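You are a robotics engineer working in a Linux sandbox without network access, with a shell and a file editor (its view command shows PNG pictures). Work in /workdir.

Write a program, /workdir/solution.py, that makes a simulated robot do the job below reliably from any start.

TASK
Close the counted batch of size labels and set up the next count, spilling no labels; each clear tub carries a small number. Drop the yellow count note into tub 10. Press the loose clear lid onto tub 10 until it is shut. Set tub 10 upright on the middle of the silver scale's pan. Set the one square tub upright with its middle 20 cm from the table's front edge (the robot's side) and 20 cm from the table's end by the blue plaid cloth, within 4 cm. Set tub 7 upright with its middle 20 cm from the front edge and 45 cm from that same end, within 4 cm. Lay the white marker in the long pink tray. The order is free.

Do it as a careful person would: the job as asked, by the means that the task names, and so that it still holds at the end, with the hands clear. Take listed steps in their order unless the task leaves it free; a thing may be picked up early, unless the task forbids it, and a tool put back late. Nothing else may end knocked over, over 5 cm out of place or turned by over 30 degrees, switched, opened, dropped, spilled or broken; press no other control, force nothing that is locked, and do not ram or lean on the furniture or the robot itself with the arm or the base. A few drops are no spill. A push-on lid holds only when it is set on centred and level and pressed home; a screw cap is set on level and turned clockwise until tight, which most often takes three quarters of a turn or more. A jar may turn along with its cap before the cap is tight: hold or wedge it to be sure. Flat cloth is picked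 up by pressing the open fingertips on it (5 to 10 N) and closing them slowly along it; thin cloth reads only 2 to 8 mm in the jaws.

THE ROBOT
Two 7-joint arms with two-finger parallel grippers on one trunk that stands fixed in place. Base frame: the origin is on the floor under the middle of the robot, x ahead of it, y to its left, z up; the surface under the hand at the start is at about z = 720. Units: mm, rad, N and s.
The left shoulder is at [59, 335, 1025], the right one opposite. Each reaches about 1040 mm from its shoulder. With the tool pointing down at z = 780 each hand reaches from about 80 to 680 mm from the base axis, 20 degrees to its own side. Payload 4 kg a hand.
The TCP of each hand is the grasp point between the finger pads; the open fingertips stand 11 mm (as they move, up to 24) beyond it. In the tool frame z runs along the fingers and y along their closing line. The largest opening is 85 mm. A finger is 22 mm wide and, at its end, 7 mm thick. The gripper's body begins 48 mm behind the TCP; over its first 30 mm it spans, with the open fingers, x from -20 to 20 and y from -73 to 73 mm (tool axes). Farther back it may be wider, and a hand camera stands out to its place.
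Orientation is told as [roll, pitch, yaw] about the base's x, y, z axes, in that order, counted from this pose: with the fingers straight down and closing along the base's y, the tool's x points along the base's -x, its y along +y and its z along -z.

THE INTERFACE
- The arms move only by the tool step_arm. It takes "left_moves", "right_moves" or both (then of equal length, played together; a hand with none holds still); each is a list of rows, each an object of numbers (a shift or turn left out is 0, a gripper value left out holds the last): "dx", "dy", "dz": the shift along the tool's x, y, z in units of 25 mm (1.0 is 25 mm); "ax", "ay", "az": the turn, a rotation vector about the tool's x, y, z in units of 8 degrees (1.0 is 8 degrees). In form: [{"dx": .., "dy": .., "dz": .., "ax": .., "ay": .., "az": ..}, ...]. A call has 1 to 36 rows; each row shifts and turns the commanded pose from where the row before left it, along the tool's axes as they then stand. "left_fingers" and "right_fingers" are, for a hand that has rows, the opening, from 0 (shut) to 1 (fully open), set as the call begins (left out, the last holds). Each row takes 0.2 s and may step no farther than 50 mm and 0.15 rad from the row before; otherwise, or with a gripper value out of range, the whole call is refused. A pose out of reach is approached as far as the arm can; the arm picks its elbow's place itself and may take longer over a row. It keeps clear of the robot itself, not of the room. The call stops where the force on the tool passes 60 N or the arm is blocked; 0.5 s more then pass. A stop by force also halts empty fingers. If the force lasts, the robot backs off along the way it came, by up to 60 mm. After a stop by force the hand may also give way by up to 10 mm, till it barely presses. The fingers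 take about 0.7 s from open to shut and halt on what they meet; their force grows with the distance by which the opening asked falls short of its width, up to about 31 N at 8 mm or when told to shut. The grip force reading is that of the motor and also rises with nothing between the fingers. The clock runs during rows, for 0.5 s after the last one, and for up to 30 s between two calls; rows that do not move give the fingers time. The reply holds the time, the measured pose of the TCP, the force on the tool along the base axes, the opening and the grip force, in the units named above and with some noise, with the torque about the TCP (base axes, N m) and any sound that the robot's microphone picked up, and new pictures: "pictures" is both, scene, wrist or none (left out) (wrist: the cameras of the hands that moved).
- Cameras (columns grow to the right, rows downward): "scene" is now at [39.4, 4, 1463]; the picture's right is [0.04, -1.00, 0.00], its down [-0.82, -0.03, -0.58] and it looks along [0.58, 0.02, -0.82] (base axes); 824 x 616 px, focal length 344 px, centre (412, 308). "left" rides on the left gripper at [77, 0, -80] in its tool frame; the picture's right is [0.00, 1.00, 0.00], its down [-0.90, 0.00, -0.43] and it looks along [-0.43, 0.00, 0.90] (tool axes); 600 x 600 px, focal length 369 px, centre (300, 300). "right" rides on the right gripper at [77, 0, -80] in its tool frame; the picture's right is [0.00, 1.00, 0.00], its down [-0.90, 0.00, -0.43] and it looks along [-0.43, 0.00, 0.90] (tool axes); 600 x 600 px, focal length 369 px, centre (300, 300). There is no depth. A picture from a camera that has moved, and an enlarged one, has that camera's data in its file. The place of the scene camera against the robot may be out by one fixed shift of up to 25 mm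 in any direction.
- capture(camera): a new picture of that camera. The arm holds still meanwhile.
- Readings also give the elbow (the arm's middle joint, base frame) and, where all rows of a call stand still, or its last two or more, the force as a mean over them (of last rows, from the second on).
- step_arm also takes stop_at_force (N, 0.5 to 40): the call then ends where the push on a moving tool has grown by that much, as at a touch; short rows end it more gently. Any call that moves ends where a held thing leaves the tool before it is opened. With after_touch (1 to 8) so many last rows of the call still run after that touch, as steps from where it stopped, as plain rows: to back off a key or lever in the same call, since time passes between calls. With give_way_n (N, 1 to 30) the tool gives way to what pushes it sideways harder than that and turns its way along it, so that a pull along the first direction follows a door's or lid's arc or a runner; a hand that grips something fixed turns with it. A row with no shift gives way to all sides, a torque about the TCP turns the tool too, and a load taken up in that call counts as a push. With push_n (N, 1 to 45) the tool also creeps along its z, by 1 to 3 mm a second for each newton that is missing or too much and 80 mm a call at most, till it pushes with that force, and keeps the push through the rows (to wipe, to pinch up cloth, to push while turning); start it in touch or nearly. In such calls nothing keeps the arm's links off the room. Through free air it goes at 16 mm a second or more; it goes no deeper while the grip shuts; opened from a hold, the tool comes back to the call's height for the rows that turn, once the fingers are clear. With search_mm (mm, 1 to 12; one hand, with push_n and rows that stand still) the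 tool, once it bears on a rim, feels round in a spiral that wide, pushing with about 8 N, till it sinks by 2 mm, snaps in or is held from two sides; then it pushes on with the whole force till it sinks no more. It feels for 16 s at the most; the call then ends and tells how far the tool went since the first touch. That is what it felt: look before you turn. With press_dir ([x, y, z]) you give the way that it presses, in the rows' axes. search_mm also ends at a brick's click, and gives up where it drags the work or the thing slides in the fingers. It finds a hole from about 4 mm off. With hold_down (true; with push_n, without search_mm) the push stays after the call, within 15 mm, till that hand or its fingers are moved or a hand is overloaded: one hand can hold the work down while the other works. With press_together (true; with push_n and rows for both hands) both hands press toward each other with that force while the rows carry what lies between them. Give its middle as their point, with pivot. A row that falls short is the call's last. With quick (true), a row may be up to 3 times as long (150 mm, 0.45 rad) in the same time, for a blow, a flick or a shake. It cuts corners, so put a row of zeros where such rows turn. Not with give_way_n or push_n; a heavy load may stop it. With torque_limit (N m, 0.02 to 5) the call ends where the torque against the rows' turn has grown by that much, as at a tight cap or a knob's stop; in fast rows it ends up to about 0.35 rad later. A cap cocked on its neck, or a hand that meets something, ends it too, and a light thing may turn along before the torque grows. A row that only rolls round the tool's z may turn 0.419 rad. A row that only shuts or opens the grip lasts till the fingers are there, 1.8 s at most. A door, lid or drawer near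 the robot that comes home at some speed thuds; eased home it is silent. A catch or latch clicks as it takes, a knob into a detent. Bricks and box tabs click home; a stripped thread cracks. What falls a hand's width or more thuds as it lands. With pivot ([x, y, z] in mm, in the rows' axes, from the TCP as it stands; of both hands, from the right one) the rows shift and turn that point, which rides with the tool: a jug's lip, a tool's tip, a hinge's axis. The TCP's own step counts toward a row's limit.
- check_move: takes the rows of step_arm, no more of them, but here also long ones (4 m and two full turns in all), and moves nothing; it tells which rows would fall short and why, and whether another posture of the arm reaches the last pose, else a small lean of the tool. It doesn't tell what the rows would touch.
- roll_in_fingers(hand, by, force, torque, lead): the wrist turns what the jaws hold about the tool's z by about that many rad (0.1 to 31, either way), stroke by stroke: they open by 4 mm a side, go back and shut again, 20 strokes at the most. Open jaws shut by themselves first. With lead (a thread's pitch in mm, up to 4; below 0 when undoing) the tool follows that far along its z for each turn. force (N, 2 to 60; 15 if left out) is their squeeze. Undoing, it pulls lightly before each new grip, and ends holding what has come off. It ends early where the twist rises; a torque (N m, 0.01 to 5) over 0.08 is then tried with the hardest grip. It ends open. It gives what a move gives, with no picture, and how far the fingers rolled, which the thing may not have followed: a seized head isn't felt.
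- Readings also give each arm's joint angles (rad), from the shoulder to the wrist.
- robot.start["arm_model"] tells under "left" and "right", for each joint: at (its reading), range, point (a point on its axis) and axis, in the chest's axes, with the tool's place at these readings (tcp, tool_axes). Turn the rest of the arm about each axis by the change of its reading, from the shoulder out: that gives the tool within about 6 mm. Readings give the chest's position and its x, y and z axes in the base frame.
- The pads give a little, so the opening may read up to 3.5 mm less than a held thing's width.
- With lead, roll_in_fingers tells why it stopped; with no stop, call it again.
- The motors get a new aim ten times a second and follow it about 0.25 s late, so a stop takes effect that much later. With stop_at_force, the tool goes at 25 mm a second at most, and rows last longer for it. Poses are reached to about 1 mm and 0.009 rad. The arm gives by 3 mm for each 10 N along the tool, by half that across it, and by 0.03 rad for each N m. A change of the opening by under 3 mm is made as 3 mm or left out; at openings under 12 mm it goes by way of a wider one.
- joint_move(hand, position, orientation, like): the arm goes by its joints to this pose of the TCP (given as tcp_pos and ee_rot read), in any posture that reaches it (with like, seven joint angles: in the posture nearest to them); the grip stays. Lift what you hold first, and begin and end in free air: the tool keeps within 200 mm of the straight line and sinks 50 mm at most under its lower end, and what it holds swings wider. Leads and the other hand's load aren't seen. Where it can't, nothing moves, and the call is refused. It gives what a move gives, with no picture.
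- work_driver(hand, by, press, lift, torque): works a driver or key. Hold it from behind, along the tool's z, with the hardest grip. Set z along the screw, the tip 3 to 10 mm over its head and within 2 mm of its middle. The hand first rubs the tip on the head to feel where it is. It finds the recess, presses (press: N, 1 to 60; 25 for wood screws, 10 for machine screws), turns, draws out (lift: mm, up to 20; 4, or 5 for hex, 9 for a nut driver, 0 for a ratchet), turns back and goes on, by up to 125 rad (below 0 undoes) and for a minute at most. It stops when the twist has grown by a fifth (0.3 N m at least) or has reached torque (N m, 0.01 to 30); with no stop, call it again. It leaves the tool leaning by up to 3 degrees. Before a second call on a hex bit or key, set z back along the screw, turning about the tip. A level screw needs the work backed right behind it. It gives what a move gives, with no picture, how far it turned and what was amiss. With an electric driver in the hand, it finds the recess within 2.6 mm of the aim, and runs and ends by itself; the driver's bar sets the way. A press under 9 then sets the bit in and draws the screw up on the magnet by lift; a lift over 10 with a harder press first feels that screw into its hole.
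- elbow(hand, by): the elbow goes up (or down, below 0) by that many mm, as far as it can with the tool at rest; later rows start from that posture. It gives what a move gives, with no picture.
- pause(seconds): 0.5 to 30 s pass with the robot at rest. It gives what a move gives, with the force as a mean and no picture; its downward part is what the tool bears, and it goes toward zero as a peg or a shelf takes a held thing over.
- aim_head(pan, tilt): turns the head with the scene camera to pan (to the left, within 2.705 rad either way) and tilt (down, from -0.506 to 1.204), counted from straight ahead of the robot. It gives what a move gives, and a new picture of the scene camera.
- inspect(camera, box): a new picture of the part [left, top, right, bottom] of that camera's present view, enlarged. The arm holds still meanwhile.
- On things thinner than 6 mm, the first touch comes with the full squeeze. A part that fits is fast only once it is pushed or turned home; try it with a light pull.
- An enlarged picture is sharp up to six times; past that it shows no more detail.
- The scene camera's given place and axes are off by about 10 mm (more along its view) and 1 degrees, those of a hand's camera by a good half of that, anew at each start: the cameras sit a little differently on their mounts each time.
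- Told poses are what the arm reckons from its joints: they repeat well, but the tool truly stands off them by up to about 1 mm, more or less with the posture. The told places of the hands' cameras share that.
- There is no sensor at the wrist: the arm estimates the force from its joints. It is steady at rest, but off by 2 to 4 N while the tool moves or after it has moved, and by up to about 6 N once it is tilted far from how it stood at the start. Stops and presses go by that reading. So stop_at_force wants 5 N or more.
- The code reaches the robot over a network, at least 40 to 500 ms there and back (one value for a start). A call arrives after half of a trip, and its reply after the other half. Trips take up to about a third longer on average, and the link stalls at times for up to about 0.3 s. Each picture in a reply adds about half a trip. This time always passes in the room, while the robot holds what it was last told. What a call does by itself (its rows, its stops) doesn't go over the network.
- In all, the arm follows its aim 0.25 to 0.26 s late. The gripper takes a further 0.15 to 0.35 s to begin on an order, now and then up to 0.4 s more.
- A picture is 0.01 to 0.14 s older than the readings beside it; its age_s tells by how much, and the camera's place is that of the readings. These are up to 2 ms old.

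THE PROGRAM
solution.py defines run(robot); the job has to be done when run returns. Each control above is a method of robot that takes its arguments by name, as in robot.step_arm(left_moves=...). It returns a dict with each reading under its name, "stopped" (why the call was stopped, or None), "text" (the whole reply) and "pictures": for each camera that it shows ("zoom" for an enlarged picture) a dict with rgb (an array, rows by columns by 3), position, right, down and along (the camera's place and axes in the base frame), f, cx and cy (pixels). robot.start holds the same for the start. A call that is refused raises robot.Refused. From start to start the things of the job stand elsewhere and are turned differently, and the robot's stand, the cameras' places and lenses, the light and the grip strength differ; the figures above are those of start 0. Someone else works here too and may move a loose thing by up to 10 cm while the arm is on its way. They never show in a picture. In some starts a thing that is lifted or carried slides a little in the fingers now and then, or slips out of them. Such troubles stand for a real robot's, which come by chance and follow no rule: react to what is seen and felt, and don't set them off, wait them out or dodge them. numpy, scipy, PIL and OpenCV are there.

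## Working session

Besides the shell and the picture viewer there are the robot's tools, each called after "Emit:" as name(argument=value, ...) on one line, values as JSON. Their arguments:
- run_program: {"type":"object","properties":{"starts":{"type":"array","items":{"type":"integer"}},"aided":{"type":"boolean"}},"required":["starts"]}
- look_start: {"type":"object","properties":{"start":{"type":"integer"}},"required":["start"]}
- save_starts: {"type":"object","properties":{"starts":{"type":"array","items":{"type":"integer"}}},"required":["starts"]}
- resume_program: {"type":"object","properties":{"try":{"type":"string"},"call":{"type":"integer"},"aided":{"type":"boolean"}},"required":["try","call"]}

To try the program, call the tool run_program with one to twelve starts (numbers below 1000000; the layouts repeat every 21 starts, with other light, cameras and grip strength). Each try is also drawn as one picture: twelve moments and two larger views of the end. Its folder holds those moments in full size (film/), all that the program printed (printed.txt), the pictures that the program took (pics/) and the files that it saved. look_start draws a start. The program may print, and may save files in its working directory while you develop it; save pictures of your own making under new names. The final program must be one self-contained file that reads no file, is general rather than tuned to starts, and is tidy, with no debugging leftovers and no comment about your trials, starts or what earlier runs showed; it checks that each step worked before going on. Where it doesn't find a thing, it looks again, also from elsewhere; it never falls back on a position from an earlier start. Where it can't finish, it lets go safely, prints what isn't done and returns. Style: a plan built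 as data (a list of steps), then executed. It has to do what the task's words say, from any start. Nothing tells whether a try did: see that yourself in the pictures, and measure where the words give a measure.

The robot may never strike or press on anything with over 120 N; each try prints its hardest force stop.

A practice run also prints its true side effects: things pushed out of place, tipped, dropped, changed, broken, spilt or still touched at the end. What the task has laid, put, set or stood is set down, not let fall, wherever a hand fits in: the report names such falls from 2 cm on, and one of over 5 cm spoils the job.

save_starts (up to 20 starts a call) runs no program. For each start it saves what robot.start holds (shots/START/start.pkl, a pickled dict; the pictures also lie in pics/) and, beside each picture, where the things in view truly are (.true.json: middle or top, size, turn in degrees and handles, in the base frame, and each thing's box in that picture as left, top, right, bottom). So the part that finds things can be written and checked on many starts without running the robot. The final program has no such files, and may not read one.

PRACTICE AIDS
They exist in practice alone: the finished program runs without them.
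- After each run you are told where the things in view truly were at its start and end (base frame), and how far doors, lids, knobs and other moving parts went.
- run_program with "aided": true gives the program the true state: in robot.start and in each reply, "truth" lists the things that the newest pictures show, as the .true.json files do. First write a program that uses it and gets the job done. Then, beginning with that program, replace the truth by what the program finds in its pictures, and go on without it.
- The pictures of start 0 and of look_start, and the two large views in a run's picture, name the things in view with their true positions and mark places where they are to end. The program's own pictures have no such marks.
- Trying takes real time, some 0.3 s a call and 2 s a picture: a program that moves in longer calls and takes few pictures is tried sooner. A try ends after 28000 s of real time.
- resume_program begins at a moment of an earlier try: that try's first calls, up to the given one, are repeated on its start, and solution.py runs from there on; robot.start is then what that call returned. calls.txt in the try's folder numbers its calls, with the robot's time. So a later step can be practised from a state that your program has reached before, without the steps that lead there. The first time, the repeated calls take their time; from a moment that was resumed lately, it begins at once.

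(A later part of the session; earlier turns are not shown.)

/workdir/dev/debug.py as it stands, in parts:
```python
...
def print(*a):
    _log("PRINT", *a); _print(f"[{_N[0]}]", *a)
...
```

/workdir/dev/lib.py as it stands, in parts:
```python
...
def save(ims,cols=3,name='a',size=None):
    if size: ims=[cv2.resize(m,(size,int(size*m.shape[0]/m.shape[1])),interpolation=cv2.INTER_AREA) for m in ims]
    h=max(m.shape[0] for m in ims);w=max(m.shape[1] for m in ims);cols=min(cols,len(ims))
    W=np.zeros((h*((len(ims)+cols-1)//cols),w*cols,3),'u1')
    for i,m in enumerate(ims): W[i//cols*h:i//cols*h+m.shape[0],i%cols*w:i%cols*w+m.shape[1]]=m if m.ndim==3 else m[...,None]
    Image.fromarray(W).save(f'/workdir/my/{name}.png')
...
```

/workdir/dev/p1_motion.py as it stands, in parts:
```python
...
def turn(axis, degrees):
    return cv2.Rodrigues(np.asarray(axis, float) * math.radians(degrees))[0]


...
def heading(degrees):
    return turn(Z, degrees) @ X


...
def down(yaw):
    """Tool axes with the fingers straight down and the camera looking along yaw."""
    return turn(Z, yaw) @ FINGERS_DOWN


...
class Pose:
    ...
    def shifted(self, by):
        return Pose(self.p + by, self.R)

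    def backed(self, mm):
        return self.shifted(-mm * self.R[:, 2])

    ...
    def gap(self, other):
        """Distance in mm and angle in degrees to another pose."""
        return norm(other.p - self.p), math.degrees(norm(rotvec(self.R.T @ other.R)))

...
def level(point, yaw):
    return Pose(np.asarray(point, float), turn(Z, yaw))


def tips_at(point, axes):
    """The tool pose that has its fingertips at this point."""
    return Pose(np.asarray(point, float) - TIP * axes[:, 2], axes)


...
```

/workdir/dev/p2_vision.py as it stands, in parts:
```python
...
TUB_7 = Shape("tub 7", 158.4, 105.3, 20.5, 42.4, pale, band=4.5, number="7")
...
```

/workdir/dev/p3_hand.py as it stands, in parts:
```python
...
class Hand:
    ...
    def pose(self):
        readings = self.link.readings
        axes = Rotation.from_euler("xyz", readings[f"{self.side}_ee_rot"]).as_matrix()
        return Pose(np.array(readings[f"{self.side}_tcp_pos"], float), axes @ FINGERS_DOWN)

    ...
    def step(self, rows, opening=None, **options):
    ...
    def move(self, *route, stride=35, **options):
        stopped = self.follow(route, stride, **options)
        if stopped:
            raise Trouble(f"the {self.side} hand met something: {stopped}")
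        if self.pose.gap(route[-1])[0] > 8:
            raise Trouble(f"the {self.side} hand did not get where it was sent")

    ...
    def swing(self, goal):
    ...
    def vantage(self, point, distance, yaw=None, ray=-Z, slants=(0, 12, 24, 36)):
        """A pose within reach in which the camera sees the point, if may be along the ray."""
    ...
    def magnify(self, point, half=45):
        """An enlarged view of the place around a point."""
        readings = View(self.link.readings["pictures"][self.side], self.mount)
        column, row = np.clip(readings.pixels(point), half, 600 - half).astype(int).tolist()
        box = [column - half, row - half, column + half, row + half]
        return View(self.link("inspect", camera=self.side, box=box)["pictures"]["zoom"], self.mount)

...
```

```bash
cd /workdir && cat dev/p1*.py dev/debug.py; sed -n 265,300p runs/080_start10518/calls.txt
```

```text
"""Closes the counted batch of size labels in tub 10 and sets up the next count.

The hand cameras survey the table, which also calibrates them, and things are found by their
outlines. The job is the list PLAN at the end of this file: each of its steps has a check that
looks whether its aim holds, and an act that is repeated until it does. Units: mm, degrees, N.
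"""
import math
from dataclasses import dataclass, replace
from functools import cache
from itertools import combinations, product

import cv2
import numpy as np
from scipy.optimize import least_squares
from scipy.spatial.distance import cdist
from scipy.spatial.transform import Rotation

X, Y, Z = np.eye(3)
TABLE_Z = 720.0
WORK_MIDDLE, WORK_REACH = np.array([620.0, 0.0, TABLE_Z]), (360, 600)
TRAVEL_Z = 900.0            # the TCP crosses the table at this height or above
TIP = 24.3                  # nearly shut fingertips stand this far beyond the TCP
OPEN = 85.0
FINGERS_DOWN = np.diag([-1.0, 1.0, -1.0])


class Trouble(Exception):
    """A step did not go as meant; the text says what was seen or felt."""


class Blocked(Trouble):
    """A trouble that trying again at once would not mend."""


# ---------------------------------------------------------------- geometry

def turn(axis, degrees):
    return cv2.Rodrigues(np.asarray(axis, float) * math.radians(degrees))[0]


def rotvec(matrix):
    return Rotation.from_matrix(matrix).as_rotvec()


def heading(degrees):
    return turn(Z, degrees) @ X


def bearing(vector):
    return math.degrees(math.atan2(vector[1], vector[0]))


def wrap(degrees, period=360.0):
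    return (degrees + period / 2) % period - period / 2


def norm(vector):
    return float(np.linalg.norm(vector))


def at_height(point, z):
    return np.array([point[0], point[1], z], float)


def down(yaw):
    """Tool axes with the fingers straight down and the camera looking along yaw."""
    return turn(Z, yaw) @ FINGERS_DOWN


@dataclass
class Pose:
    p: np.ndarray
    R: np.ndarray

    def __matmul__(self, other):
        return Pose(self.p + self.R @ other.p, self.R @ other.R)

    def inverse(self):
        return Pose(-self.R.T @ self.p, self.R.T)

    def apply(self, points):
        return np.asarray(points, float) @ self.R.T + self.p

    def shifted(self, by):
        return Pose(self.p + by, self.R)

    def backed(self, mm):
        return self.shifted(-mm * self.R[:, 2])

    def toward(self, other, part):
        swing = Rotation.from_rotvec(part * rotvec(self.R.T @ other.R)).as_matrix()
        return Pose(self.p + part * (other.p - self.p), self.R @ swing)

    def gap(self, other):
        """Distance in mm and angle in degrees to another pose."""
        return norm(other.p - self.p), math.degrees(norm(rotvec(self.R.T @ other.R)))

    @property
    def yaw(self):
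        return bearing(self.R[:, 0])

    @property
    def facing(self):
        """For a tool: the way that its camera looks."""
        return bearing(-self.R[:, 0])

    @property
    def tilt(self):
        return math.degrees(math.acos(min(1.0, abs(self.R[2, 2]))))


def level(point, yaw):
    return Pose(np.asarray(point, float), turn(Z, yaw))


def tips_at(point, axes):
    """The tool pose that has its fingertips at this point."""
    return Pose(np.asarray(point, float) - TIP * axes[:, 2], axes)


# ---------------------------------------------------------------- the arms

class Kinematics:
    """The arm as robot.start describes it, to choose postures and grips within reach."""

    EASY = np.array([0.0, 0.8, -0.7, 1.6, 0.6, 1.0, 0.0])

    def __init__(self, start, side):
        model = start["arm_model"][side]
        chest = Pose(np.array(start["chest position"]), np.array(start["chest axes"]).T)
        self.zero = np.array(model["at"])
        self.low, self.high = np.array(model["range"]).T
        self.points = chest.apply(model["point"])
        self.axes = np.array(model["axis"]) @ chest.R.T
        self.axes /= np.linalg.norm(self.axes, axis=1, keepdims=True)
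        self.tool = chest @ Pose(np.array(model["tcp"]), np.array(model["tool_axes"]).T)

    def forward(self, joints):
        frame, points, axes = Pose(np.zeros(3), np.eye(3)), [], []
        for point, axis, angle in zip(self.points, self.axes, joints - self.zero):
            points.append(frame.apply(point))
            axes.append(frame.R @ axis)
            spin = cv2.Rodrigues(axis * angle)[0]
            frame = frame @ Pose(point - spin @ point, spin)
        return frame @ self.tool, np.array(points), np.array(axes)

    def solve(self, goal, joints, rounds, ease=0.0):
        """Joint angles for the pose, or None; ease draws the elbow toward an easy posture."""
        joints = np.array(joints, float)
        for k in range(rounds):
            tool, points, axes = self.forward(joints)
            error = np.r_[(goal.p - tool.p) / 300, rotvec(goal.R @ tool.R.T)]
            easing = ease if k < rounds - 5 else 0.0
            if norm(error) < 3e-3 and not easing:
                return joints
            jacobian = np.vstack([np.cross(axes, tool.p - points).T / 300, axes.T])
            inverse = jacobian.T @ np.linalg.inv(jacobian @ jacobian.T + 3e-4 * np.eye(6))
            pull = easing * (self.EASY - joints) * [0, 0.5, 1, 0, 0.2, 0, 0]
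            step = inverse @ error + (np.eye(7) - inverse @ jacobian) @ pull
            joints += step * min(1.0, 0.4 / max(abs(step).max(), 1e-9))
        return None

    def posture(self, goal):
        """The elbow-up posture for a pose, or None."""
        seed = self.EASY.copy()
        tool, _, axes = self.forward(seed)
        seed[6] = math.radians(wrap(goal.yaw - tool.yaw)) * np.sign(axes[6, 2])
        joints = self.solve(goal, seed, 24, ease=0.7)
        if joints is not None:
            joints[6] = wrap(joints[6], 2 * math.pi)
        return joints

    def margin(self, route):
        """The least room (rad) that any joint keeps along the route; -1 if out of reach."""
        joints = self.posture(route[0])
        least = 1.0
        for a, b in zip(route, route[1:] or route):
            mm, degrees = a.gap(b)
            count = math.ceil(max(mm / 60, degrees / 20, 1))
            for k in range(count + 1):
                if joints is not None:
                    joints = self.solve(a.toward(b, k / count), joints, 10)
                if joints is None:
                    return -1.0
                room = np.minimum(joints - self.low, self.high - joints)
                least = min(least, room.min(), joints[3] - 0.35)
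        return least


class Link:
    """The robot's controls, with the newest readings and all sounds kept."""

    def __init__(self, robot):
        self.robot = robot
        self.readings = dict(robot.start)
        self.heard = ""

    def __call__(self, control, **arguments):
        reply = getattr(self.robot, control)(**arguments)
        self.readings.update(reply)
        self.heard += "".join(line for line in reply["text"].splitlines() if "heard" in line)
        return reply


# ==== development only: log of calls and findings
import pickle, traceback, time as _time
np.set_printoptions(precision=1, suppress=True, linewidth=200)
_TN = {'the note':'count note','the lid':'tub lid','tub 10':'number 10 tub','tub 10 with its lid':'tub lid','tub 7':'number 7 tub','the square tub':'square number 8 tub','the scale':'kitchen scale','the tray':'long pink tray','the marker':'marker pen'}
_L = []; _V = []; _T = {}; _N = [0]; _W = []; _OUT = []
def _log(*a):
    _L.append(f"[{_N[0]}] " + " ".join(str(x) for x in a))
_print = print
def print(*a):
    _log("PRINT", *a); _print(f"[{_N[0]}]", *a)
_call = Link.__call__
def _logged(self, control, **k):
    o = _call(self, control, **k); _N[0] += 1
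    if o.get('truth') is not None:
        _T.clear(); _T.update({t['name']: t for t in o['truth']})
    side = k.get('hand') or k.get('camera') or ('left' if 'left_moves' in k else 'right')
    if control in ('step_arm', 'joint_move'):
        extra = [l[:160] for l in o['text'].split('\n') if not l.startswith(('left_','right_','chest','head','time_s','pictures','left joints','right joints'))]
        opt = {a: (round(b, 2) if isinstance(b, float) else b) for a, b in k.items() if a in ('stop_at_force','push_n', side+'_fingers')}
        _log(f"t{o['time_s']:.0f}", control[:5], side[0], len(k.get(side+'_moves', ())), opt or '', np.array(o[side+'_tcp_pos']), np.degrees(o[side+'_ee_rot']).round(), 'w', o[side+'_grip_width'], 'F', o[side+'_force'], extra or '')
    return o
Link.__call__ = _logged
_vinit = View.__init__
def _view(self, picture, mount=None, tool=None, opening=OPEN):
    _vinit(self, picture, mount, tool, opening); self.n = _N[0]
    if mount is not None and not any(v['picture'] is picture for v in _V):
        _V.append(dict(n=_N[0], picture=picture, mount=(mount.p, mount.R), tool=tool and (tool.p, tool.R), opening=opening, truth=dict(_T), fits=[]))
    self.rec = next((v for v in _V if v['picture'] is picture), None)
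View.__init__ = _view
def _err(shape, pose):
    t = _T.get(_TN.get(shape.name))
    if not t: return ''
    return f"ERR {pose.p[:2] - t['centre'][:2]} {wrap(pose.yaw - 90 - (t.get('yaw') or 0), 90):.1f} truez {t['centre'][2]} tilt {t.get('tilt')}"
_support = support
def support(shape, views, pose):
    r = _support(shape, views, pose)
    if len(views) == 1 and views[0].rec:
        _log('   fit', shape.name, pose.p, f"yaw {pose.yaw:.1f} tilt {pose.tilt:.1f} s {r[0]:.2f} v {r[1]:.2f}", _err(shape, pose) if r[0] > .5 else '')
        views[0].rec['fits'].append((shape.name, pose.p, pose.R, r))
    return r
_ls = least_squares
def least_squares(f, x, **k):
    r = _ls(f, x, **k)
    if k['f_scale'] < 1: _log('inliers', int(np.sum(np.all(abs(f(r.x).reshape(2, -1)) < 1.2, axis=0))), len(f(r.x)) // 2)
    return r
_read = read_number
def read_number(view, frame):
    r = _read(view, frame); _log('   number', r); view.rec['fits'].append(('sticker', frame.p, frame.R, r)); return r
_stock = World.take_stock
def _stocked(self):
    _W.append(self); r = _stock(self)
    for h in self.hands: _log('mount', h.side, h.mount.p, np.degrees(rotvec(h.mount.R)))
    _log('table', self.table.p, round(self.table.yaw, 2), self.side)
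    for s, p in self.where.items(): _log('survey', s.name, p.p, round(p.yaw, 1))
    return r
World.take_stock = _stocked
_perform = perform
def perform(world, step):
    _log('=====', step.words); return _perform(world, step)
_run = run
def run(robot):
    try:
        _run(robot)
    except Exception:
        print(traceback.format_exc())
    finally:
        open('log.txt', 'w').write("\n".join(_L) + "\n")
        pickle.dump(_V, open('views.pkl', 'wb'))
        _print('calls', _N[0], 'cpu', round(_time.process_time()))
def _differs(self, other):
    change = cv2.blur(bright(*cv2.split(self.rgb)) - bright(*cv2.split(other.rgb)), (3, 3))
    n = _T.get('count note'); t = _T.get('number 10 tub')
    _log('   change', np.sum(abs(change - np.median(change)) > 0.45), (t['centre'][:2], t['yaw']) if t else '', [int(c[2]) - 720 for c in n['own_corners']] if n else '')
    return _dif(self, other)
_dif = View.differs_from; View.differs_from = _differs
265 514.0 s joint_move
266 514.9 s step_arm
267 514.9 s capture
268 516.0 s step_arm
269 520.5 s joint_move
270 520.6 s capture
271 520.7 s inspect
272 524.4 s joint_move
273 526.0 s step_arm
274 526.8 s step_arm
275 526.9 s capture
276 528.2 s step_arm
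277 530.1 s step_arm
278 531.5 s step_arm
279 532.3 s step_arm
280 533.9 s step_arm
281 538.1 s step_arm
282 541.5 s step_arm
283 542.7 s step_arm
284 543.5 s step_arm
285 544.9 s step_arm
286 546.3 s step_arm
287 548.4 s joint_move
288 550.0 s step_arm
289 550.8 s step_arm
290 550.9 s capture
291 552.0 s step_arm
292 554.9 s joint_move
293 558.4 s joint_move
294 558.5 s capture
295 560.9 s joint_move
296 561.9 s step_arm
297 562.0 s capture
298 563.3 s step_arm
299 566.2 s joint_move
300 567.0 s step_arm
```

```bash
cd /workdir && grep -n "^\[27[0-9]\]\|^\[28[0-3]\]" runs/080_start10518/log.txt | cut -c1-220; cat > /tmp/x4.py <<'EOF'
def dump(w, tag):
    r=w.link('capture',camera='right'); r2=w.link('capture',camera='left')
    seen=set(); print('--',tag)
    for t in r['truth']+r2['truth']:
        c=t.get('centre') or [0,0,0]
        if tuple(c) in seen: continue
        seen.add(tuple(c))
        if 700<c[0]<900 and -170<c[1]<60 and ('label' not in t['name'] or c[0]<812): print(t['name'],c,t.get('tilt'),t.get('yaw'))
def exp(w):
    h=w.working=w.hands[0]; o=w.hands[1]
    pt=np.array([770,-20,730.])
    o.swing(o.vantage(pt,330,ray=np.array([0.55,0.55,-0.63]),slants=(0,12)))
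    dump(w,'down'); o.magnify(pt,80)
    print(h.pose.p,h.opening)
    for op in (20,14,9,0):
        h.step([{}],op); h.step([{}])
        dump(w,f'op {op} {h.opening}'); o.magnify(pt,80)
    o.swing(o.rest)
    w.link('aim_head',pan=2.6,tilt=-0.5)
EOF
dev/xr.sh /tmp/x4.py 080_start10518
```

```text
280:[271]    number 7
281:[272] t524 joint l 0  [737.1   7.9 899.6] [-11.  12.  77.] w 85.1 F [-0.4, -0.5, -0.4] 
282:[273] t526 step_ l 1 {'left_fingers': 0.33} [737.2   8.  900.1] [-11.  12.  77.] w 28.3 F [-0.4, -0.5, -0.3] 
283:[274] t527 step_ l 1  [737.7   7.2 875.1] [-11.  12.  77.] w 28.3 F [-0.3, -1.3, -0.4] 
284:[275]    fit tub 7 [827.8 -33.8 762.4] yaw -11.2 tilt 0.0 s 0.93 v 0.91 
285:[276] t528 step_ l 3  [748.2  -8.7 799.3] [-11.  12.  77.] w 28.3 F [-0.1, -1.5, 1.0] 
286:[277] t530 step_ l 4 {'stop_at_force': 8} [751.1 -18.  765.6] [-11.  12.  77.] w 28.3 F [-0.3, 0.1, -0.3] 
287:[278] t532 step_ l 1 {'left_fingers': 0.0} [751.9 -18.  767.1] [-12.  12.  76.] w 6.9 F [-0.9, 0.3, 1.9] 
288:[279] t532 step_ l 1  [751.9 -18.1 766.7] [-12.  12.  76.] w 6.9 F [-0.5, 0.3, 0.5] 
289:[280] t534 step_ l 5  [750.6 -19.3 798.2] [-10.  12.  77.] w 6.9 F [0.0, -0.7, -1.7] 
290:[281] t538 step_ l 18  [454.7 115.3 799.4] [-11.  12.  77.] w 6.9 F [-0.1, -0.8, -1.2] 
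291:[282] t542 step_ l 14 {'stop_at_force': 5} [454.8 114.4 767.8] [-12.  12.  76.] w 6.9 F [1.4, -1.1, 2.2] 
292:[283] t543 step_ l 1 {'left_fingers': 0.33} [454.2 113.7 765.9] [-11.  12.  77.] w 28.1 F [0.6, -0.1, -0.5] 
```

Emit:
resume_program(try="080_start10518", call=277, aided=true)

```text
start 10518: the program ran to its end; ended at 534 s after 3 calls; force stops 0; side effects: none; picture: runs/084_start10518/film.png
truly, at the start (base frame, mm): count note middle [540.0, 310.0, 721.0], its own corners [[511.0, 323.0, 722.0], [526.0, 282.0, 722.0], [569.0, 297.0, 720.0], [554.0, 338.0, 720.0]], 100% lying open; number 10 tub middle [487.0, 102.0, 749.0], turned -87.0 degrees; kitchen scale pan top [488.0, -250.0, 738.0], turned -90.0 degrees; marker pen middle [734.0, 58.0, 727.0], turned -37.0 degrees; pen tray top [625.0, -185.0, 724.0], turned -90.0 degrees; number 7 tub middle [828.0, -34.0, 742.0], turned -101.0 degrees; square number 8 tub middle [750.0, 256.0, 756.0], turned -90.0 degrees; kitchen scale middle [470.0, -250.0, 729.0], turned -90.0 degrees; long pink tray middle [625.0, -185.0, 725.0], turned -90.0 degrees; tub lid middle [500.0, -70.0, 723.0], turned -90.0 degrees; kitchen scale tare button middle [384.0, -305.0, 739.0], slid to -0.0 (shut 0.0, open 2.0); filled mailing bag middle [720.0, -363.0, 765.0]; count slip middle [626.0, -3.0, 724.0], its own corners [[615.0, 5.0, 725.0], [620.0, -16.0, 725.0], [638.0, -12.0, 725.0], [633.0, 10.0, 725.0]], 100% lying open; xxxl size label middle [698.0, 293.0, 727.0], its own corners [[703.0, 306.0, 725.0], [689.0, 304.0, 725.0], [692.0, 280.0, 727.0], [706.0, 282.0, 728.0]], 100% lying open; xxxl size label middle [700.0, 264.0, 729.0], its own corners [[709.0, 274.0, 730.0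], [695.0, 277.0, 729.0], [691.0, 253.0, 728.0], [704.0, 251.0, 730.0]], 100% lying open; xxxl size label middle [692.0, 232.0, 728.0], its own corners [[699.0, 244.0, 730.0], [686.0, 243.0, 725.0], [685.0, 220.0, 726.0], [698.0, 220.0, 733.0]], 100% lying open
truly, at the end (base frame, mm): number 10 tub middle [489.0, -253.0, 767.0], turned -92.0 degrees; kitchen scale pan top [488.0, -250.0, 738.0], turned -90.0 degrees; marker pen middle [623.0, -189.0, 731.0], turned -1.0 degrees; pen tray top [619.0, -185.0, 724.0], turned -92.0 degrees; number 7 tub middle [828.0, -34.0, 742.0], turned -101.0 degrees; square number 8 tub middle [531.0, 349.0, 756.0], turned -90.0 degrees; eraser middle [754.0, 12.0, 723.0], turned -57.0 degrees; stray blank label middle [752.0, 42.0, 721.0], its own corners [[740.0, 35.0, 721.0], [752.0, 28.0, 721.0], [764.0, 49.0, 721.0], [751.0, 56.0, 721.0]], 100% lying open; tape tag middle [683.0, 10.0, 721.0], turned -72.0 degrees; blank label middle [820.0, 87.0, 722.0], its own corners [[831.0, 79.0, 722.0], [832.0, 93.0, 722.0], [809.0, 96.0, 722.0], [807.0, 82.0, 722.0]], 100% lying open; blank label middle [839.0, 73.0, 722.0], its own corners [[851.0, 80.0, 722.0], [839.0, 86.0, 722.0], [827.0, 66.0, 722.0], [839.0, 59.0, 722.0]], 100% lying open; count slip middle [625.0, -3.0, 724.0], its own corners [[614.0, 5.0, 725.0], [619.0, -16.0, 725.0], [636.0, -12.0, 725.0], [632.0, 9.0, 725.0]], 100% lying open; blank label middle [818.0, 93.0, 723.0], its own corners [[805.0, 98.0, 723.0], [807.0, 85.0, 724.0], [831.0, 87.0, 723.0], [829.0, 101.0, 723.0]], 100% lying open; blank label middle [834.0, 83.0, 724.0], its own corners [[829.0, 70.0, 725.0], [843.0, 72.0, 724.0], [839.0, 96.0, 724.0], [825.0, 94.0, 724.0]], 100% lying open;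 blank label middle [835.0, 87.0, 726.0], its own corners [[842.0, 99.0, 726.0], [828.0, 99.0, 726.0], [827.0, 75.0, 727.0], [841.0, 75.0, 727.0]], 100% lying open; blank label middle [850.0, 73.0, 725.0], its own corners [[862.0, 79.0, 726.0], [850.0, 87.0, 727.0], [837.0, 67.0, 724.0], [849.0, 59.0, 723.0]], 100% lying open
truly, parts that move: kitchen scale tare button slides from 0 (shut) to 2 (open) mm: -0 at the start, -0 to -0 on the way, -0 at the end
[3] -- down
[3] number 7 tub [828.0, -34.0, 742.0] 0 -101.0
[3] eraser [754.0, 12.0, 723.0] 0 -57.0
[3] stray blank label [752.0, 42.0, 721.0] None None
[3] Traceback (most recent call last):
  File "solution.py", line 1666, in run
    _run(robot)
    ~~~~^^^^^^^
  File "solution.py", line 1691, in _run
    exp(w)
    ~~~^^^
  File "solution.py", line 1707, in exp
    dump(w,'down'); o.magnify(pt,80)
                    ~~~~~~~~~^^^^^^^
  File "solution.py", line 817, in magnify
    readings = View(self.link.readings["pictures"][self.side], self.mount)
                    ~~~~~~~~~~~~~~~~~~~~~~~~~~~~~~^^^^^^^^^^^
KeyError: 'right'

calls 3 cpu 1
```

```bash
cd /workdir && sed -i "s/r=w.link('capture',camera='right'); r2=w.link('capture',camera='left')/r2=w.link('capture',camera='left'); r=w.link('capture',camera='right')/" /tmp/x4.py && dev/xr.sh /tmp/x4.py 080_start10518
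```

```text
(no output)
```

Emit:
resume_program(try="080_start10518", call=277, aided=true)

```text
start 10518: the program ran to its end; ended at 550 s after 26 calls; force stops 0; side effects: tub xxl is still touched; picture: runs/085_start10518/film.png
truly, at the start (base frame, mm): count note middle [540.0, 310.0, 721.0], its own corners [[511.0, 323.0, 722.0], [526.0, 282.0, 722.0], [569.0, 297.0, 720.0], [554.0, 338.0, 720.0]], 100% lying open; number 10 tub middle [487.0, 102.0, 749.0], turned -87.0 degrees; kitchen scale pan top [488.0, -250.0, 738.0], turned -90.0 degrees; marker pen middle [734.0, 58.0, 727.0], turned -37.0 degrees; pen tray top [625.0, -185.0, 724.0], turned -90.0 degrees; number 7 tub middle [828.0, -34.0, 742.0], turned -101.0 degrees; square number 8 tub middle [750.0, 256.0, 756.0], turned -90.0 degrees; kitchen scale middle [470.0, -250.0, 729.0], turned -90.0 degrees; long pink tray middle [625.0, -185.0, 725.0], turned -90.0 degrees; tub lid middle [500.0, -70.0, 723.0], turned -90.0 degrees; kitchen scale tare button middle [384.0, -305.0, 739.0], slid to -0.0 (shut 0.0, open 2.0); filled mailing bag middle [720.0, -363.0, 765.0]; count slip middle [626.0, -3.0, 724.0], its own corners [[615.0, 5.0, 725.0], [620.0, -16.0, 725.0], [638.0, -12.0, 725.0], [633.0, 10.0, 725.0]], 100% lying open; xxxl size label middle [698.0, 293.0, 727.0], its own corners [[703.0, 306.0, 725.0], [689.0, 304.0, 725.0], [692.0, 280.0, 727.0], [706.0, 282.0, 728.0]], 100% lying open; xxxl size label middle [700.0, 264.0, 729.0], its own corners [[709.0, 274.0, 730.0], [695.0, 277.0, 729.0], [691.0, 253.0, 728.0], [704.0, 251.0, 730.0]], 100% lying open; xxxl size label middle [692.0, 232.0, 728.0], its own corners [[699.0, 244.0, 730.0],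 [686.0, 243.0, 725.0], [685.0, 220.0, 726.0], [698.0, 220.0, 733.0]], 100% lying open
truly, at the end (base frame, mm): number 7 tub middle [827.0, -33.0, 742.0], turned -101.0 degrees; eraser middle [753.0, 13.0, 723.0], turned -58.0 degrees; stray blank label middle [752.0, 42.0, 721.0], its own corners [[740.0, 35.0, 721.0], [752.0, 28.0, 721.0], [764.0, 49.0, 721.0], [751.0, 56.0, 721.0]], 100% lying open; tape tag middle [683.0, 10.0, 721.0], turned -72.0 degrees; blank label middle [820.0, 87.0, 722.0], its own corners [[831.0, 79.0, 722.0], [832.0, 93.0, 722.0], [809.0, 96.0, 722.0], [807.0, 82.0, 722.0]], 100% lying open; blank label middle [818.0, 93.0, 723.0], its own corners [[805.0, 98.0, 723.0], [807.0, 85.0, 724.0], [831.0, 87.0, 723.0], [829.0, 101.0, 723.0]], 100% lying open; blank label middle [834.0, 83.0, 724.0], its own corners [[829.0, 70.0, 725.0], [843.0, 72.0, 724.0], [839.0, 96.0, 724.0], [825.0, 94.0, 724.0]], 100% lying open; blank label middle [835.0, 87.0, 726.0], its own corners [[842.0, 99.0, 726.0], [828.0, 99.0, 726.0], [827.0, 75.0, 727.0], [841.0, 75.0, 727.0]], 100% lying open; clear plastic bag middle [854.0, 98.0, 752.0]; blank label middle [848.0, 106.0, 724.0], its own corners [[846.0, 93.0, 724.0], [859.0, 98.0, 724.0], [850.0, 120.0, 724.0], [837.0, 115.0, 724.0]], 100% lying open; blank label middle [840.0, 118.0, 723.0], its own corners [[840.0, 104.0, 723.0], [852.0, 112.0, 723.0], [839.0, 132.0, 723.0], [827.0, 124.0, 723.0]], 100% lying open; blank label middle [847.0, 120.0, 726.0], its own corners [[857.0, 130.0, 726.0], [844.0, 134.0, 725.0], [837.0, 111.0, 727.0], [851.0, 107.0, 728.0]], 100% lying open; blank label middle [885.0, 107.0, 725.0], its own corners [[895.0, 116.0, 726.0], [882.0, 120.0, 725.0], [874.0, 97.0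, 725.0], [888.0, 93.0, 726.0]], 100% lying open; long pink tray middle [619.0, -185.0, 725.0], turned -92.0 degrees; number 4 tub middle [1001.0, 7.0, 749.0], turned -90.0 degrees; sack of cloth offcuts middle [821.0, -324.0, 770.0], turned -90.0 degrees
truly, parts that move: kitchen scale tare button slides from 0 (shut) to 2 (open) mm: -0 at the start, -0 to -0 on the way, -0 at the end
[3] -- down
[3] number 7 tub [828.0, -34.0, 742.0] 0 -101.0
[3] eraser [754.0, 12.0, 723.0] 0 -57.0
[3] stray blank label [752.0, 42.0, 721.0] None None
[4] [751.3 -17.9 765.7] 28.3
[8] -- op 20 20.5
[8] number 7 tub [828.0, -34.0, 742.0] 0 -101.0
[8] eraser [754.0, 12.0, 723.0] 0 -57.0
[8] stray blank label [752.0, 42.0, 721.0] None None
[13] -- op 14 14.5
[13] number 7 tub [828.0, -34.0, 742.0] 0 -101.0
[13] eraser [754.0, 12.0, 723.0] 0 -57.0
[13] stray blank label [752.0, 42.0, 721.0] None None
[18] -- op 9 8.7
[18] number 7 tub [825.0, -33.0, 742.0] 0 -101.0
[18] eraser [753.0, 13.0, 723.0] 0 -58.0
[18] stray blank label [752.0, 42.0, 721.0] None None
[23] -- op 0 6.9
[23] number 7 tub [827.0, -33.0, 743.0] 1 -101.0
[23] eraser [753.0, 13.0, 723.0] 0 -58.0
[23] stray blank label [752.0, 42.0, 721.0] None None
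calls 26 cpu 1
```

```bash
cd /workdir && ls runs/085_start10518/pics | head -30; cat dev/show.py
```

```text
321_left.json
321_left.png
322_right.json
322_right.png
323_zoom.json
323_zoom.png
326_left.json
326_left.png
327_right.json
327_right.png
328_zoom.json
328_zoom.png
331_left.json
331_left.png
332_right.json
332_right.png
333_zoom.json
333_zoom.png
336_left.json
336_left.png
337_right.json
337_right.png
338_zoom.json
338_zoom.png
341_left.json
341_left.png
342_right.json
342_right.png
343_zoom.json
343_zoom.png
# show.py run:call ... -> my/a.png with the best fit of each thing
exec(open('/workdir/dev/lib.py').read())
SH={s.name:s for s in THINGS+(SHUT_TUB,)}
ims=[]; size=500; cols=3
for a in sys.argv[1:]:
    if a.startswith('s='): size=int(a[2:]); continue
    if a.startswith('c='): cols=int(a[2:]); continue
    run,ns=a.split(':'); R=recs(run)
    for n in ns.split(','):
        r=next(r for r in R if r['n']==int(n)); v=mk(r); im=v.rgb.astype('u1').copy()
        for name in {f[0] for f in r['fits']}&set(SH):
            f=max((f for f in r['fits'] if f[0]==name),key=lambda f:f[3][0]); im=draw(v,SH[name],Pose(f[1],f[2]),im)
        cv2.putText(im,n,(5,590),0,1,(255,255,0),2); ims.append(im)
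save(ims,cols,'a',size)
```

```bash
cd /workdir && python3 -c "
from PIL import Image
fs=['323','333','338','343']
ims=[Image.open(f'runs/085_start10518/pics/{f}_zoom.png').convert('RGB').resize((600,600)) for f in fs]
o=Image.new('RGB',(1200,1200))
for i,m in enumerate(ims): o.paste(m,((i%2)*600,(i//2)*600))
o.save('my/a.png')"
```

```text
(no output)
```

View /workdir/my/a.png

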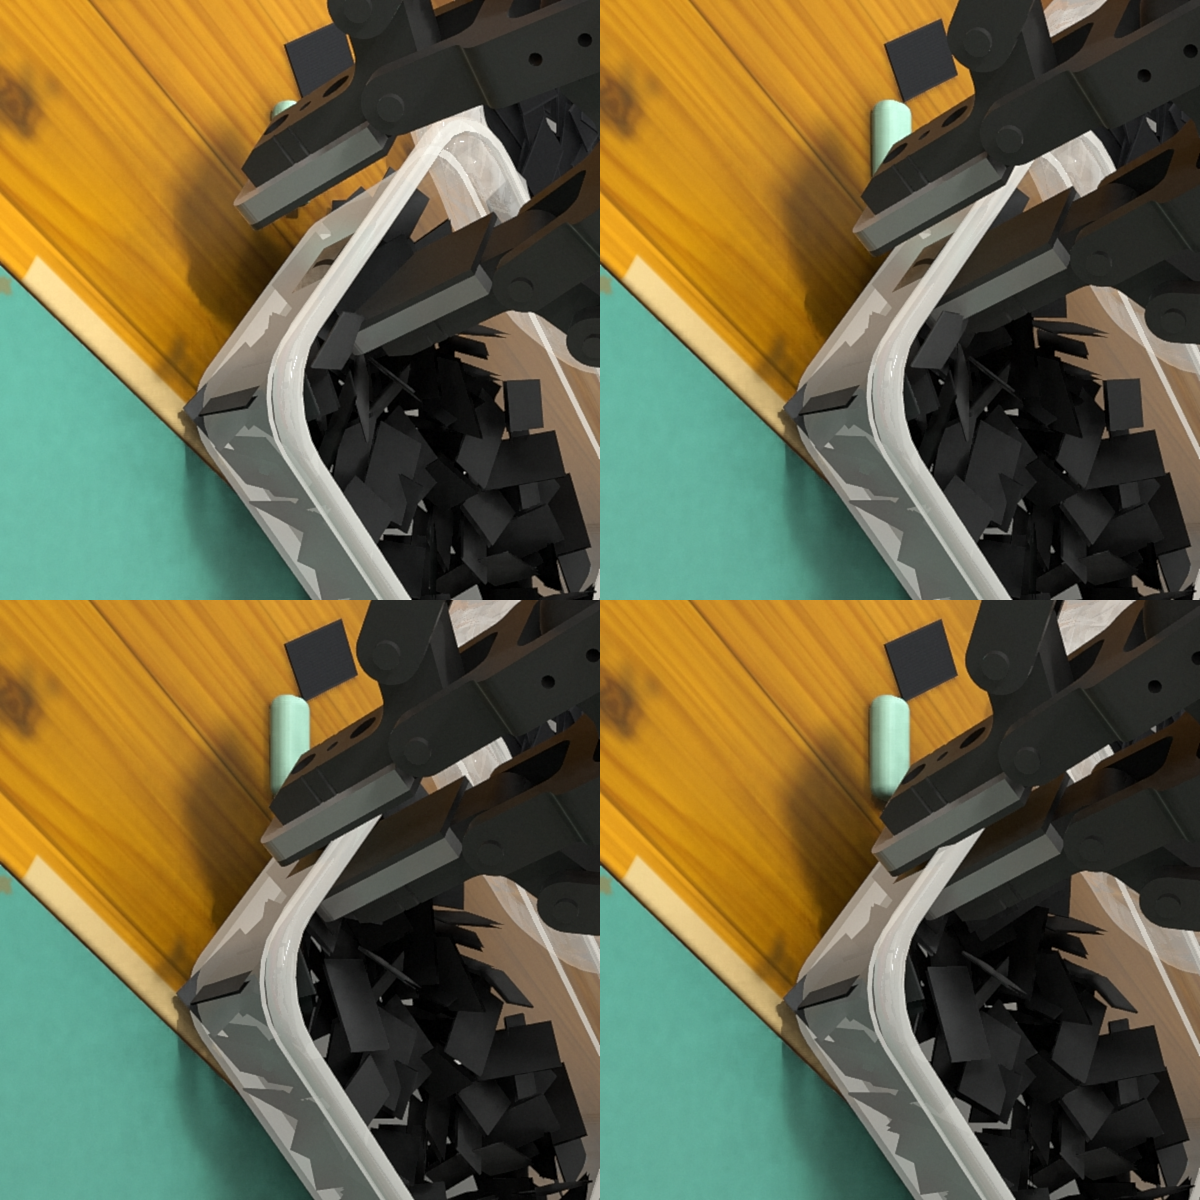

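```bash
cd /workdir && cat > /tmp/x5.py <<'EOF'
DEPTH,BIAS,OP,LEAN,STAGES=15,2.0,24,-12,(15,11,0)
def dump(w, tag):
    r2=w.link('capture',camera='left'); r=w.link('capture',camera='right')
    seen=set(); out=[]
    for t in r['truth']+r2['truth']:
        c=t.get('centre') or [0,0,0]
        if tuple(c) in seen: continue
        seen.add(tuple(c))
        if t['name'] in ('eraser','number 7 tub') or 'xxl' in t['name'].split(): out.append((t['name'],c,t.get('tilt'),t.get('yaw')))
    print(tag,out)
def exp(w):
    h=w.working=w.hands[0]; o=w.hands[1]
    pt=np.array([770,-20,735.])
    o.swing(o.vantage(pt,330,ray=np.array([0.3,0.85,-0.43]),slants=(0,12)))
    pose=level([827.8,-33.8,762.4],-11.2)
    best=None
    for side,flip,lean in product(range(4),(90,-90),(-12,12)):
        out = heading(90 * side)
        half = (TUB_7.length, TUB_7.width)[side % 2] / 2 - 3 - BIAS
        axes = turn(np.cross(Z, out), 11) @ turn(out, lean) @ down(90 * side + flip)
        g=pose@tips_at(half*out+DEPTH*axes[:,2],axes)
        d=g.gap(h.pose)[1]
        if best is None or d<best[0]: best=(d,g)
    g=best[1]
    h.step([{}],OP)
    h.move(g.backed(35)); h.move(g,stride=10,stop_at_force=8)
    dump(w,'down'); o.magnify(pt,90)
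    for op in STAGES:
        h.step([{}],op); h.step([{}])
        dump(w,f'op {op} {h.opening}')
    o.magnify(pt,90)
    h.move(g.shifted(32*Z),stride=8); dump(w,'up'); o.magnify(pt+20*Z,90)
    h.move(g.shifted([-120,0,32]),stride=20); dump(w,f'carried {h.opening}'); o.magnify(pt+[-60,0,20],120)
    o.swing(o.rest)
    w.link('aim_head',pan=2.6,tilt=-0.5)
EOF
dev/xr.sh /tmp/x5.py 080_start10518; grep -n "^TUB_7\|^SQUARE_TUB\|^TUB_10\|^LID" -A2 dev/p2_vision.py
```

```text
329:LID = Shape("the lid", 161.5, 109.7, 22, 4, pale, band=10)
330:TUB_10 = Shape("tub 10", 158.6, 106.8, 20.5, 56.5, pale, band=4.5, number="10")
331:TUB_7 = Shape("tub 7", 158.4, 105.3, 20.5, 42.4, pale, band=4.5, number="7")
332:SQUARE_TUB = Shape("the square tub", 158.7, 158.7, 20.5, 71.2, pale, band=4.5, sure=0.64, blur=1.3)
333-SHUT_TUB = replace(LID, name="tub 10 with its lid", height=58, sure=0.5, in_sight=0.5)
334-SCALE = Shape("the scale", 219.5, 169, 20, 17.5, grey, sure=0.6, blur=2.0)
--
337:LID_ON_TUB = 59.0           # the height of the loose lid's outline over the table
338-MARKER_IN_TRAY = 11.0
339-NOTE_YELLOW = 0.9
```

Emit:
resume_program(try="080_start10518", call=275, aided=true)

```text
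start 10518: the program ran to its end; ended at 572 s after 30 calls; force stops 0; side effects: tub xxl is still touched; picture: runs/086_start10518/film.png
truly, at the start (base frame, mm): count note middle [540.0, 310.0, 721.0], its own corners [[511.0, 323.0, 722.0], [526.0, 282.0, 722.0], [569.0, 297.0, 720.0], [554.0, 338.0, 720.0]], 100% lying open; number 10 tub middle [487.0, 102.0, 749.0], turned -87.0 degrees; kitchen scale pan top [488.0, -250.0, 738.0], turned -90.0 degrees; marker pen middle [734.0, 58.0, 727.0], turned -37.0 degrees; pen tray top [625.0, -185.0, 724.0], turned -90.0 degrees; number 7 tub middle [828.0, -34.0, 742.0], turned -101.0 degrees; square number 8 tub middle [750.0, 256.0, 756.0], turned -90.0 degrees; kitchen scale middle [470.0, -250.0, 729.0], turned -90.0 degrees; long pink tray middle [625.0, -185.0, 725.0], turned -90.0 degrees; tub lid middle [500.0, -70.0, 723.0], turned -90.0 degrees; kitchen scale tare button middle [384.0, -305.0, 739.0], slid to -0.0 (shut 0.0, open 2.0); filled mailing bag middle [720.0, -363.0, 765.0]; count slip middle [626.0, -3.0, 724.0], its own corners [[615.0, 5.0, 725.0], [620.0, -16.0, 725.0], [638.0, -12.0, 725.0], [633.0, 10.0, 725.0]], 100% lying open; xxxl size label middle [698.0, 293.0, 727.0], its own corners [[703.0, 306.0, 725.0], [689.0, 304.0, 725.0], [692.0, 280.0, 727.0], [706.0, 282.0, 728.0]], 100% lying open; xxxl size label middle [700.0, 264.0, 729.0], its own corners [[709.0, 274.0, 730.0], [695.0, 277.0, 729.0], [691.0, 253.0, 728.0], [704.0, 251.0, 730.0]], 100% lying open; xxxl size label middle [692.0, 232.0, 728.0], its own corners [[699.0, 244.0, 730.0], [686.0, 243.0, 725.0], [685.0, 220.0, 726.0], [698.0, 220.0, 733.0]], 100% lying open
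truly, at the end (base frame, mm): marker pen middle [623.0, -189.0, 731.0], turned -1.0 degrees; number 7 tub middle [707.0, -35.0, 770.0], turned -102.0 degrees; count slip middle [625.0, -3.0, 724.0], its own corners [[614.0, 5.0, 725.0], [619.0, -16.0, 725.0], [636.0, -12.0, 725.0], [632.0, 9.0, 725.0]], 100% lying open; marker cap middle [623.0, -132.0, 732.0], turned -1.0 degrees; stray blank label middle [752.0, 42.0, 721.0], its own corners [[740.0, 35.0, 721.0], [752.0, 28.0, 721.0], [764.0, 49.0, 721.0], [751.0, 56.0, 721.0]], 100% lying open; long pink tray middle [619.0, -185.0, 725.0], turned -92.0 degrees; blank label middle [819.0, 104.0, 725.0], its own corners [[831.0, 111.0, 726.0], [819.0, 118.0, 723.0], [807.0, 97.0, 725.0], [819.0, 90.0, 727.0]], 100% lying open; blank label middle [835.0, 73.0, 721.0], its own corners [[825.0, 64.0, 721.0], [838.0, 59.0, 721.0], [846.0, 81.0, 721.0], [833.0, 86.0, 721.0]], 100% lying open; blank label middle [834.0, 83.0, 724.0], its own corners [[829.0, 70.0, 725.0], [843.0, 72.0, 724.0], [839.0, 96.0, 724.0], [825.0, 94.0, 724.0]], 100% lying open; blank label middle [839.0, 73.0, 722.0], its own corners [[851.0, 80.0, 722.0], [839.0, 86.0, 722.0], [827.0, 66.0, 722.0], [839.0, 59.0, 722.0]], 100% lying open; blank label middle [835.0, 87.0, 726.0], its own corners [[842.0, 99.0, 726.0], [828.0, 99.0, 726.0], [827.0, 75.0, 727.0], [841.0, 75.0, 727.0]], 100% lying open; blank label middle [850.0, 73.0, 725.0], its own corners [[862.0, 79.0, 726.0], [850.0, 87.0, 727.0], [837.0, 67.0, 724.0], [849.0, 59.0, 723.0]], 100% lying open; clear plastic bag middle [854.0, 98.0, 752.0]; blank label middle [859.0, 71.0, 721.0], its own corners [[873.0, 73.0, 721.0], [864.0, 84.0, 721.0], [846.0, 68.0, 721.0], [855.0, 57.0,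 721.0]], 100% lying open; blank label middle [862.0, 71.0, 723.0], its own corners [[853.0, 81.0, 724.0], [849.0, 67.0, 723.0], [872.0, 61.0, 723.0], [876.0, 74.0, 724.0]], 100% lying open; blank label middle [840.0, 118.0, 723.0], its own corners [[840.0, 104.0, 723.0], [852.0, 112.0, 723.0], [839.0, 132.0, 723.0], [827.0, 124.0, 723.0]], 100% lying open
truly, parts that move: kitchen scale tare button slides from 0 (shut) to 2 (open) mm: -0 at the start, -0 to -0 on the way, -0 at the end
[6] down [('number 7 tub', [828.0, -34.0, 742.0], 0, -101.0), ('eraser', [754.0, 12.0, 723.0], 0, -57.0)]
[11] op 15 15.2 [('number 7 tub', [828.0, -34.0, 742.0], 0, -101.0), ('eraser', [754.0, 12.0, 723.0], 0, -57.0)]
[15] op 11 11.3 [('number 7 tub', [828.0, -34.0, 742.0], 0, -101.0), ('eraser', [754.0, 12.0, 723.0], 0, -57.0)]
[19] op 0 7.1 [('number 7 tub', [828.0, -35.0, 742.0], 0, -101.0), ('eraser', [754.0, 12.0, 723.0], 0, -57.0)]
[23] up [('number 7 tub', [829.0, -35.0, 772.0], 3, -101.0), ('eraser', [754.0, 12.0, 723.0], 0, -57.0)]
[27] carried 7.1 [('number 7 tub', [707.0, -34.0, 771.0], 3, -102.0), ('eraser', [754.0, 12.0, 723.0], 0, -57.0), ('number 7 tub', [707.0, -34.0, 770.0], 3, -102.0)]
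calls 30 cpu 1
```

```bash
cd /workdir && cat > dev/zm.py <<'EOF'
import sys,glob
from PIL import Image
fs=sorted(glob.glob(f'/workdir/runs/{sys.argv[1]}*/pics/*_zoom.png'))[-int(sys.argv[2]):]
s=int(sys.argv[3]) if len(sys.argv)>3 else 500
o=Image.new('RGB',(2*s,s*((len(fs)+1)//2)))
for i,f in enumerate(fs): o.paste(Image.open(f).convert('RGB').resize((s,s)),((i%2)*s,(i//2)*s))
o.save('/workdir/my/a.png')
EOF
python3 dev/zm.py 086 4 550
```

```text
(no output)
```

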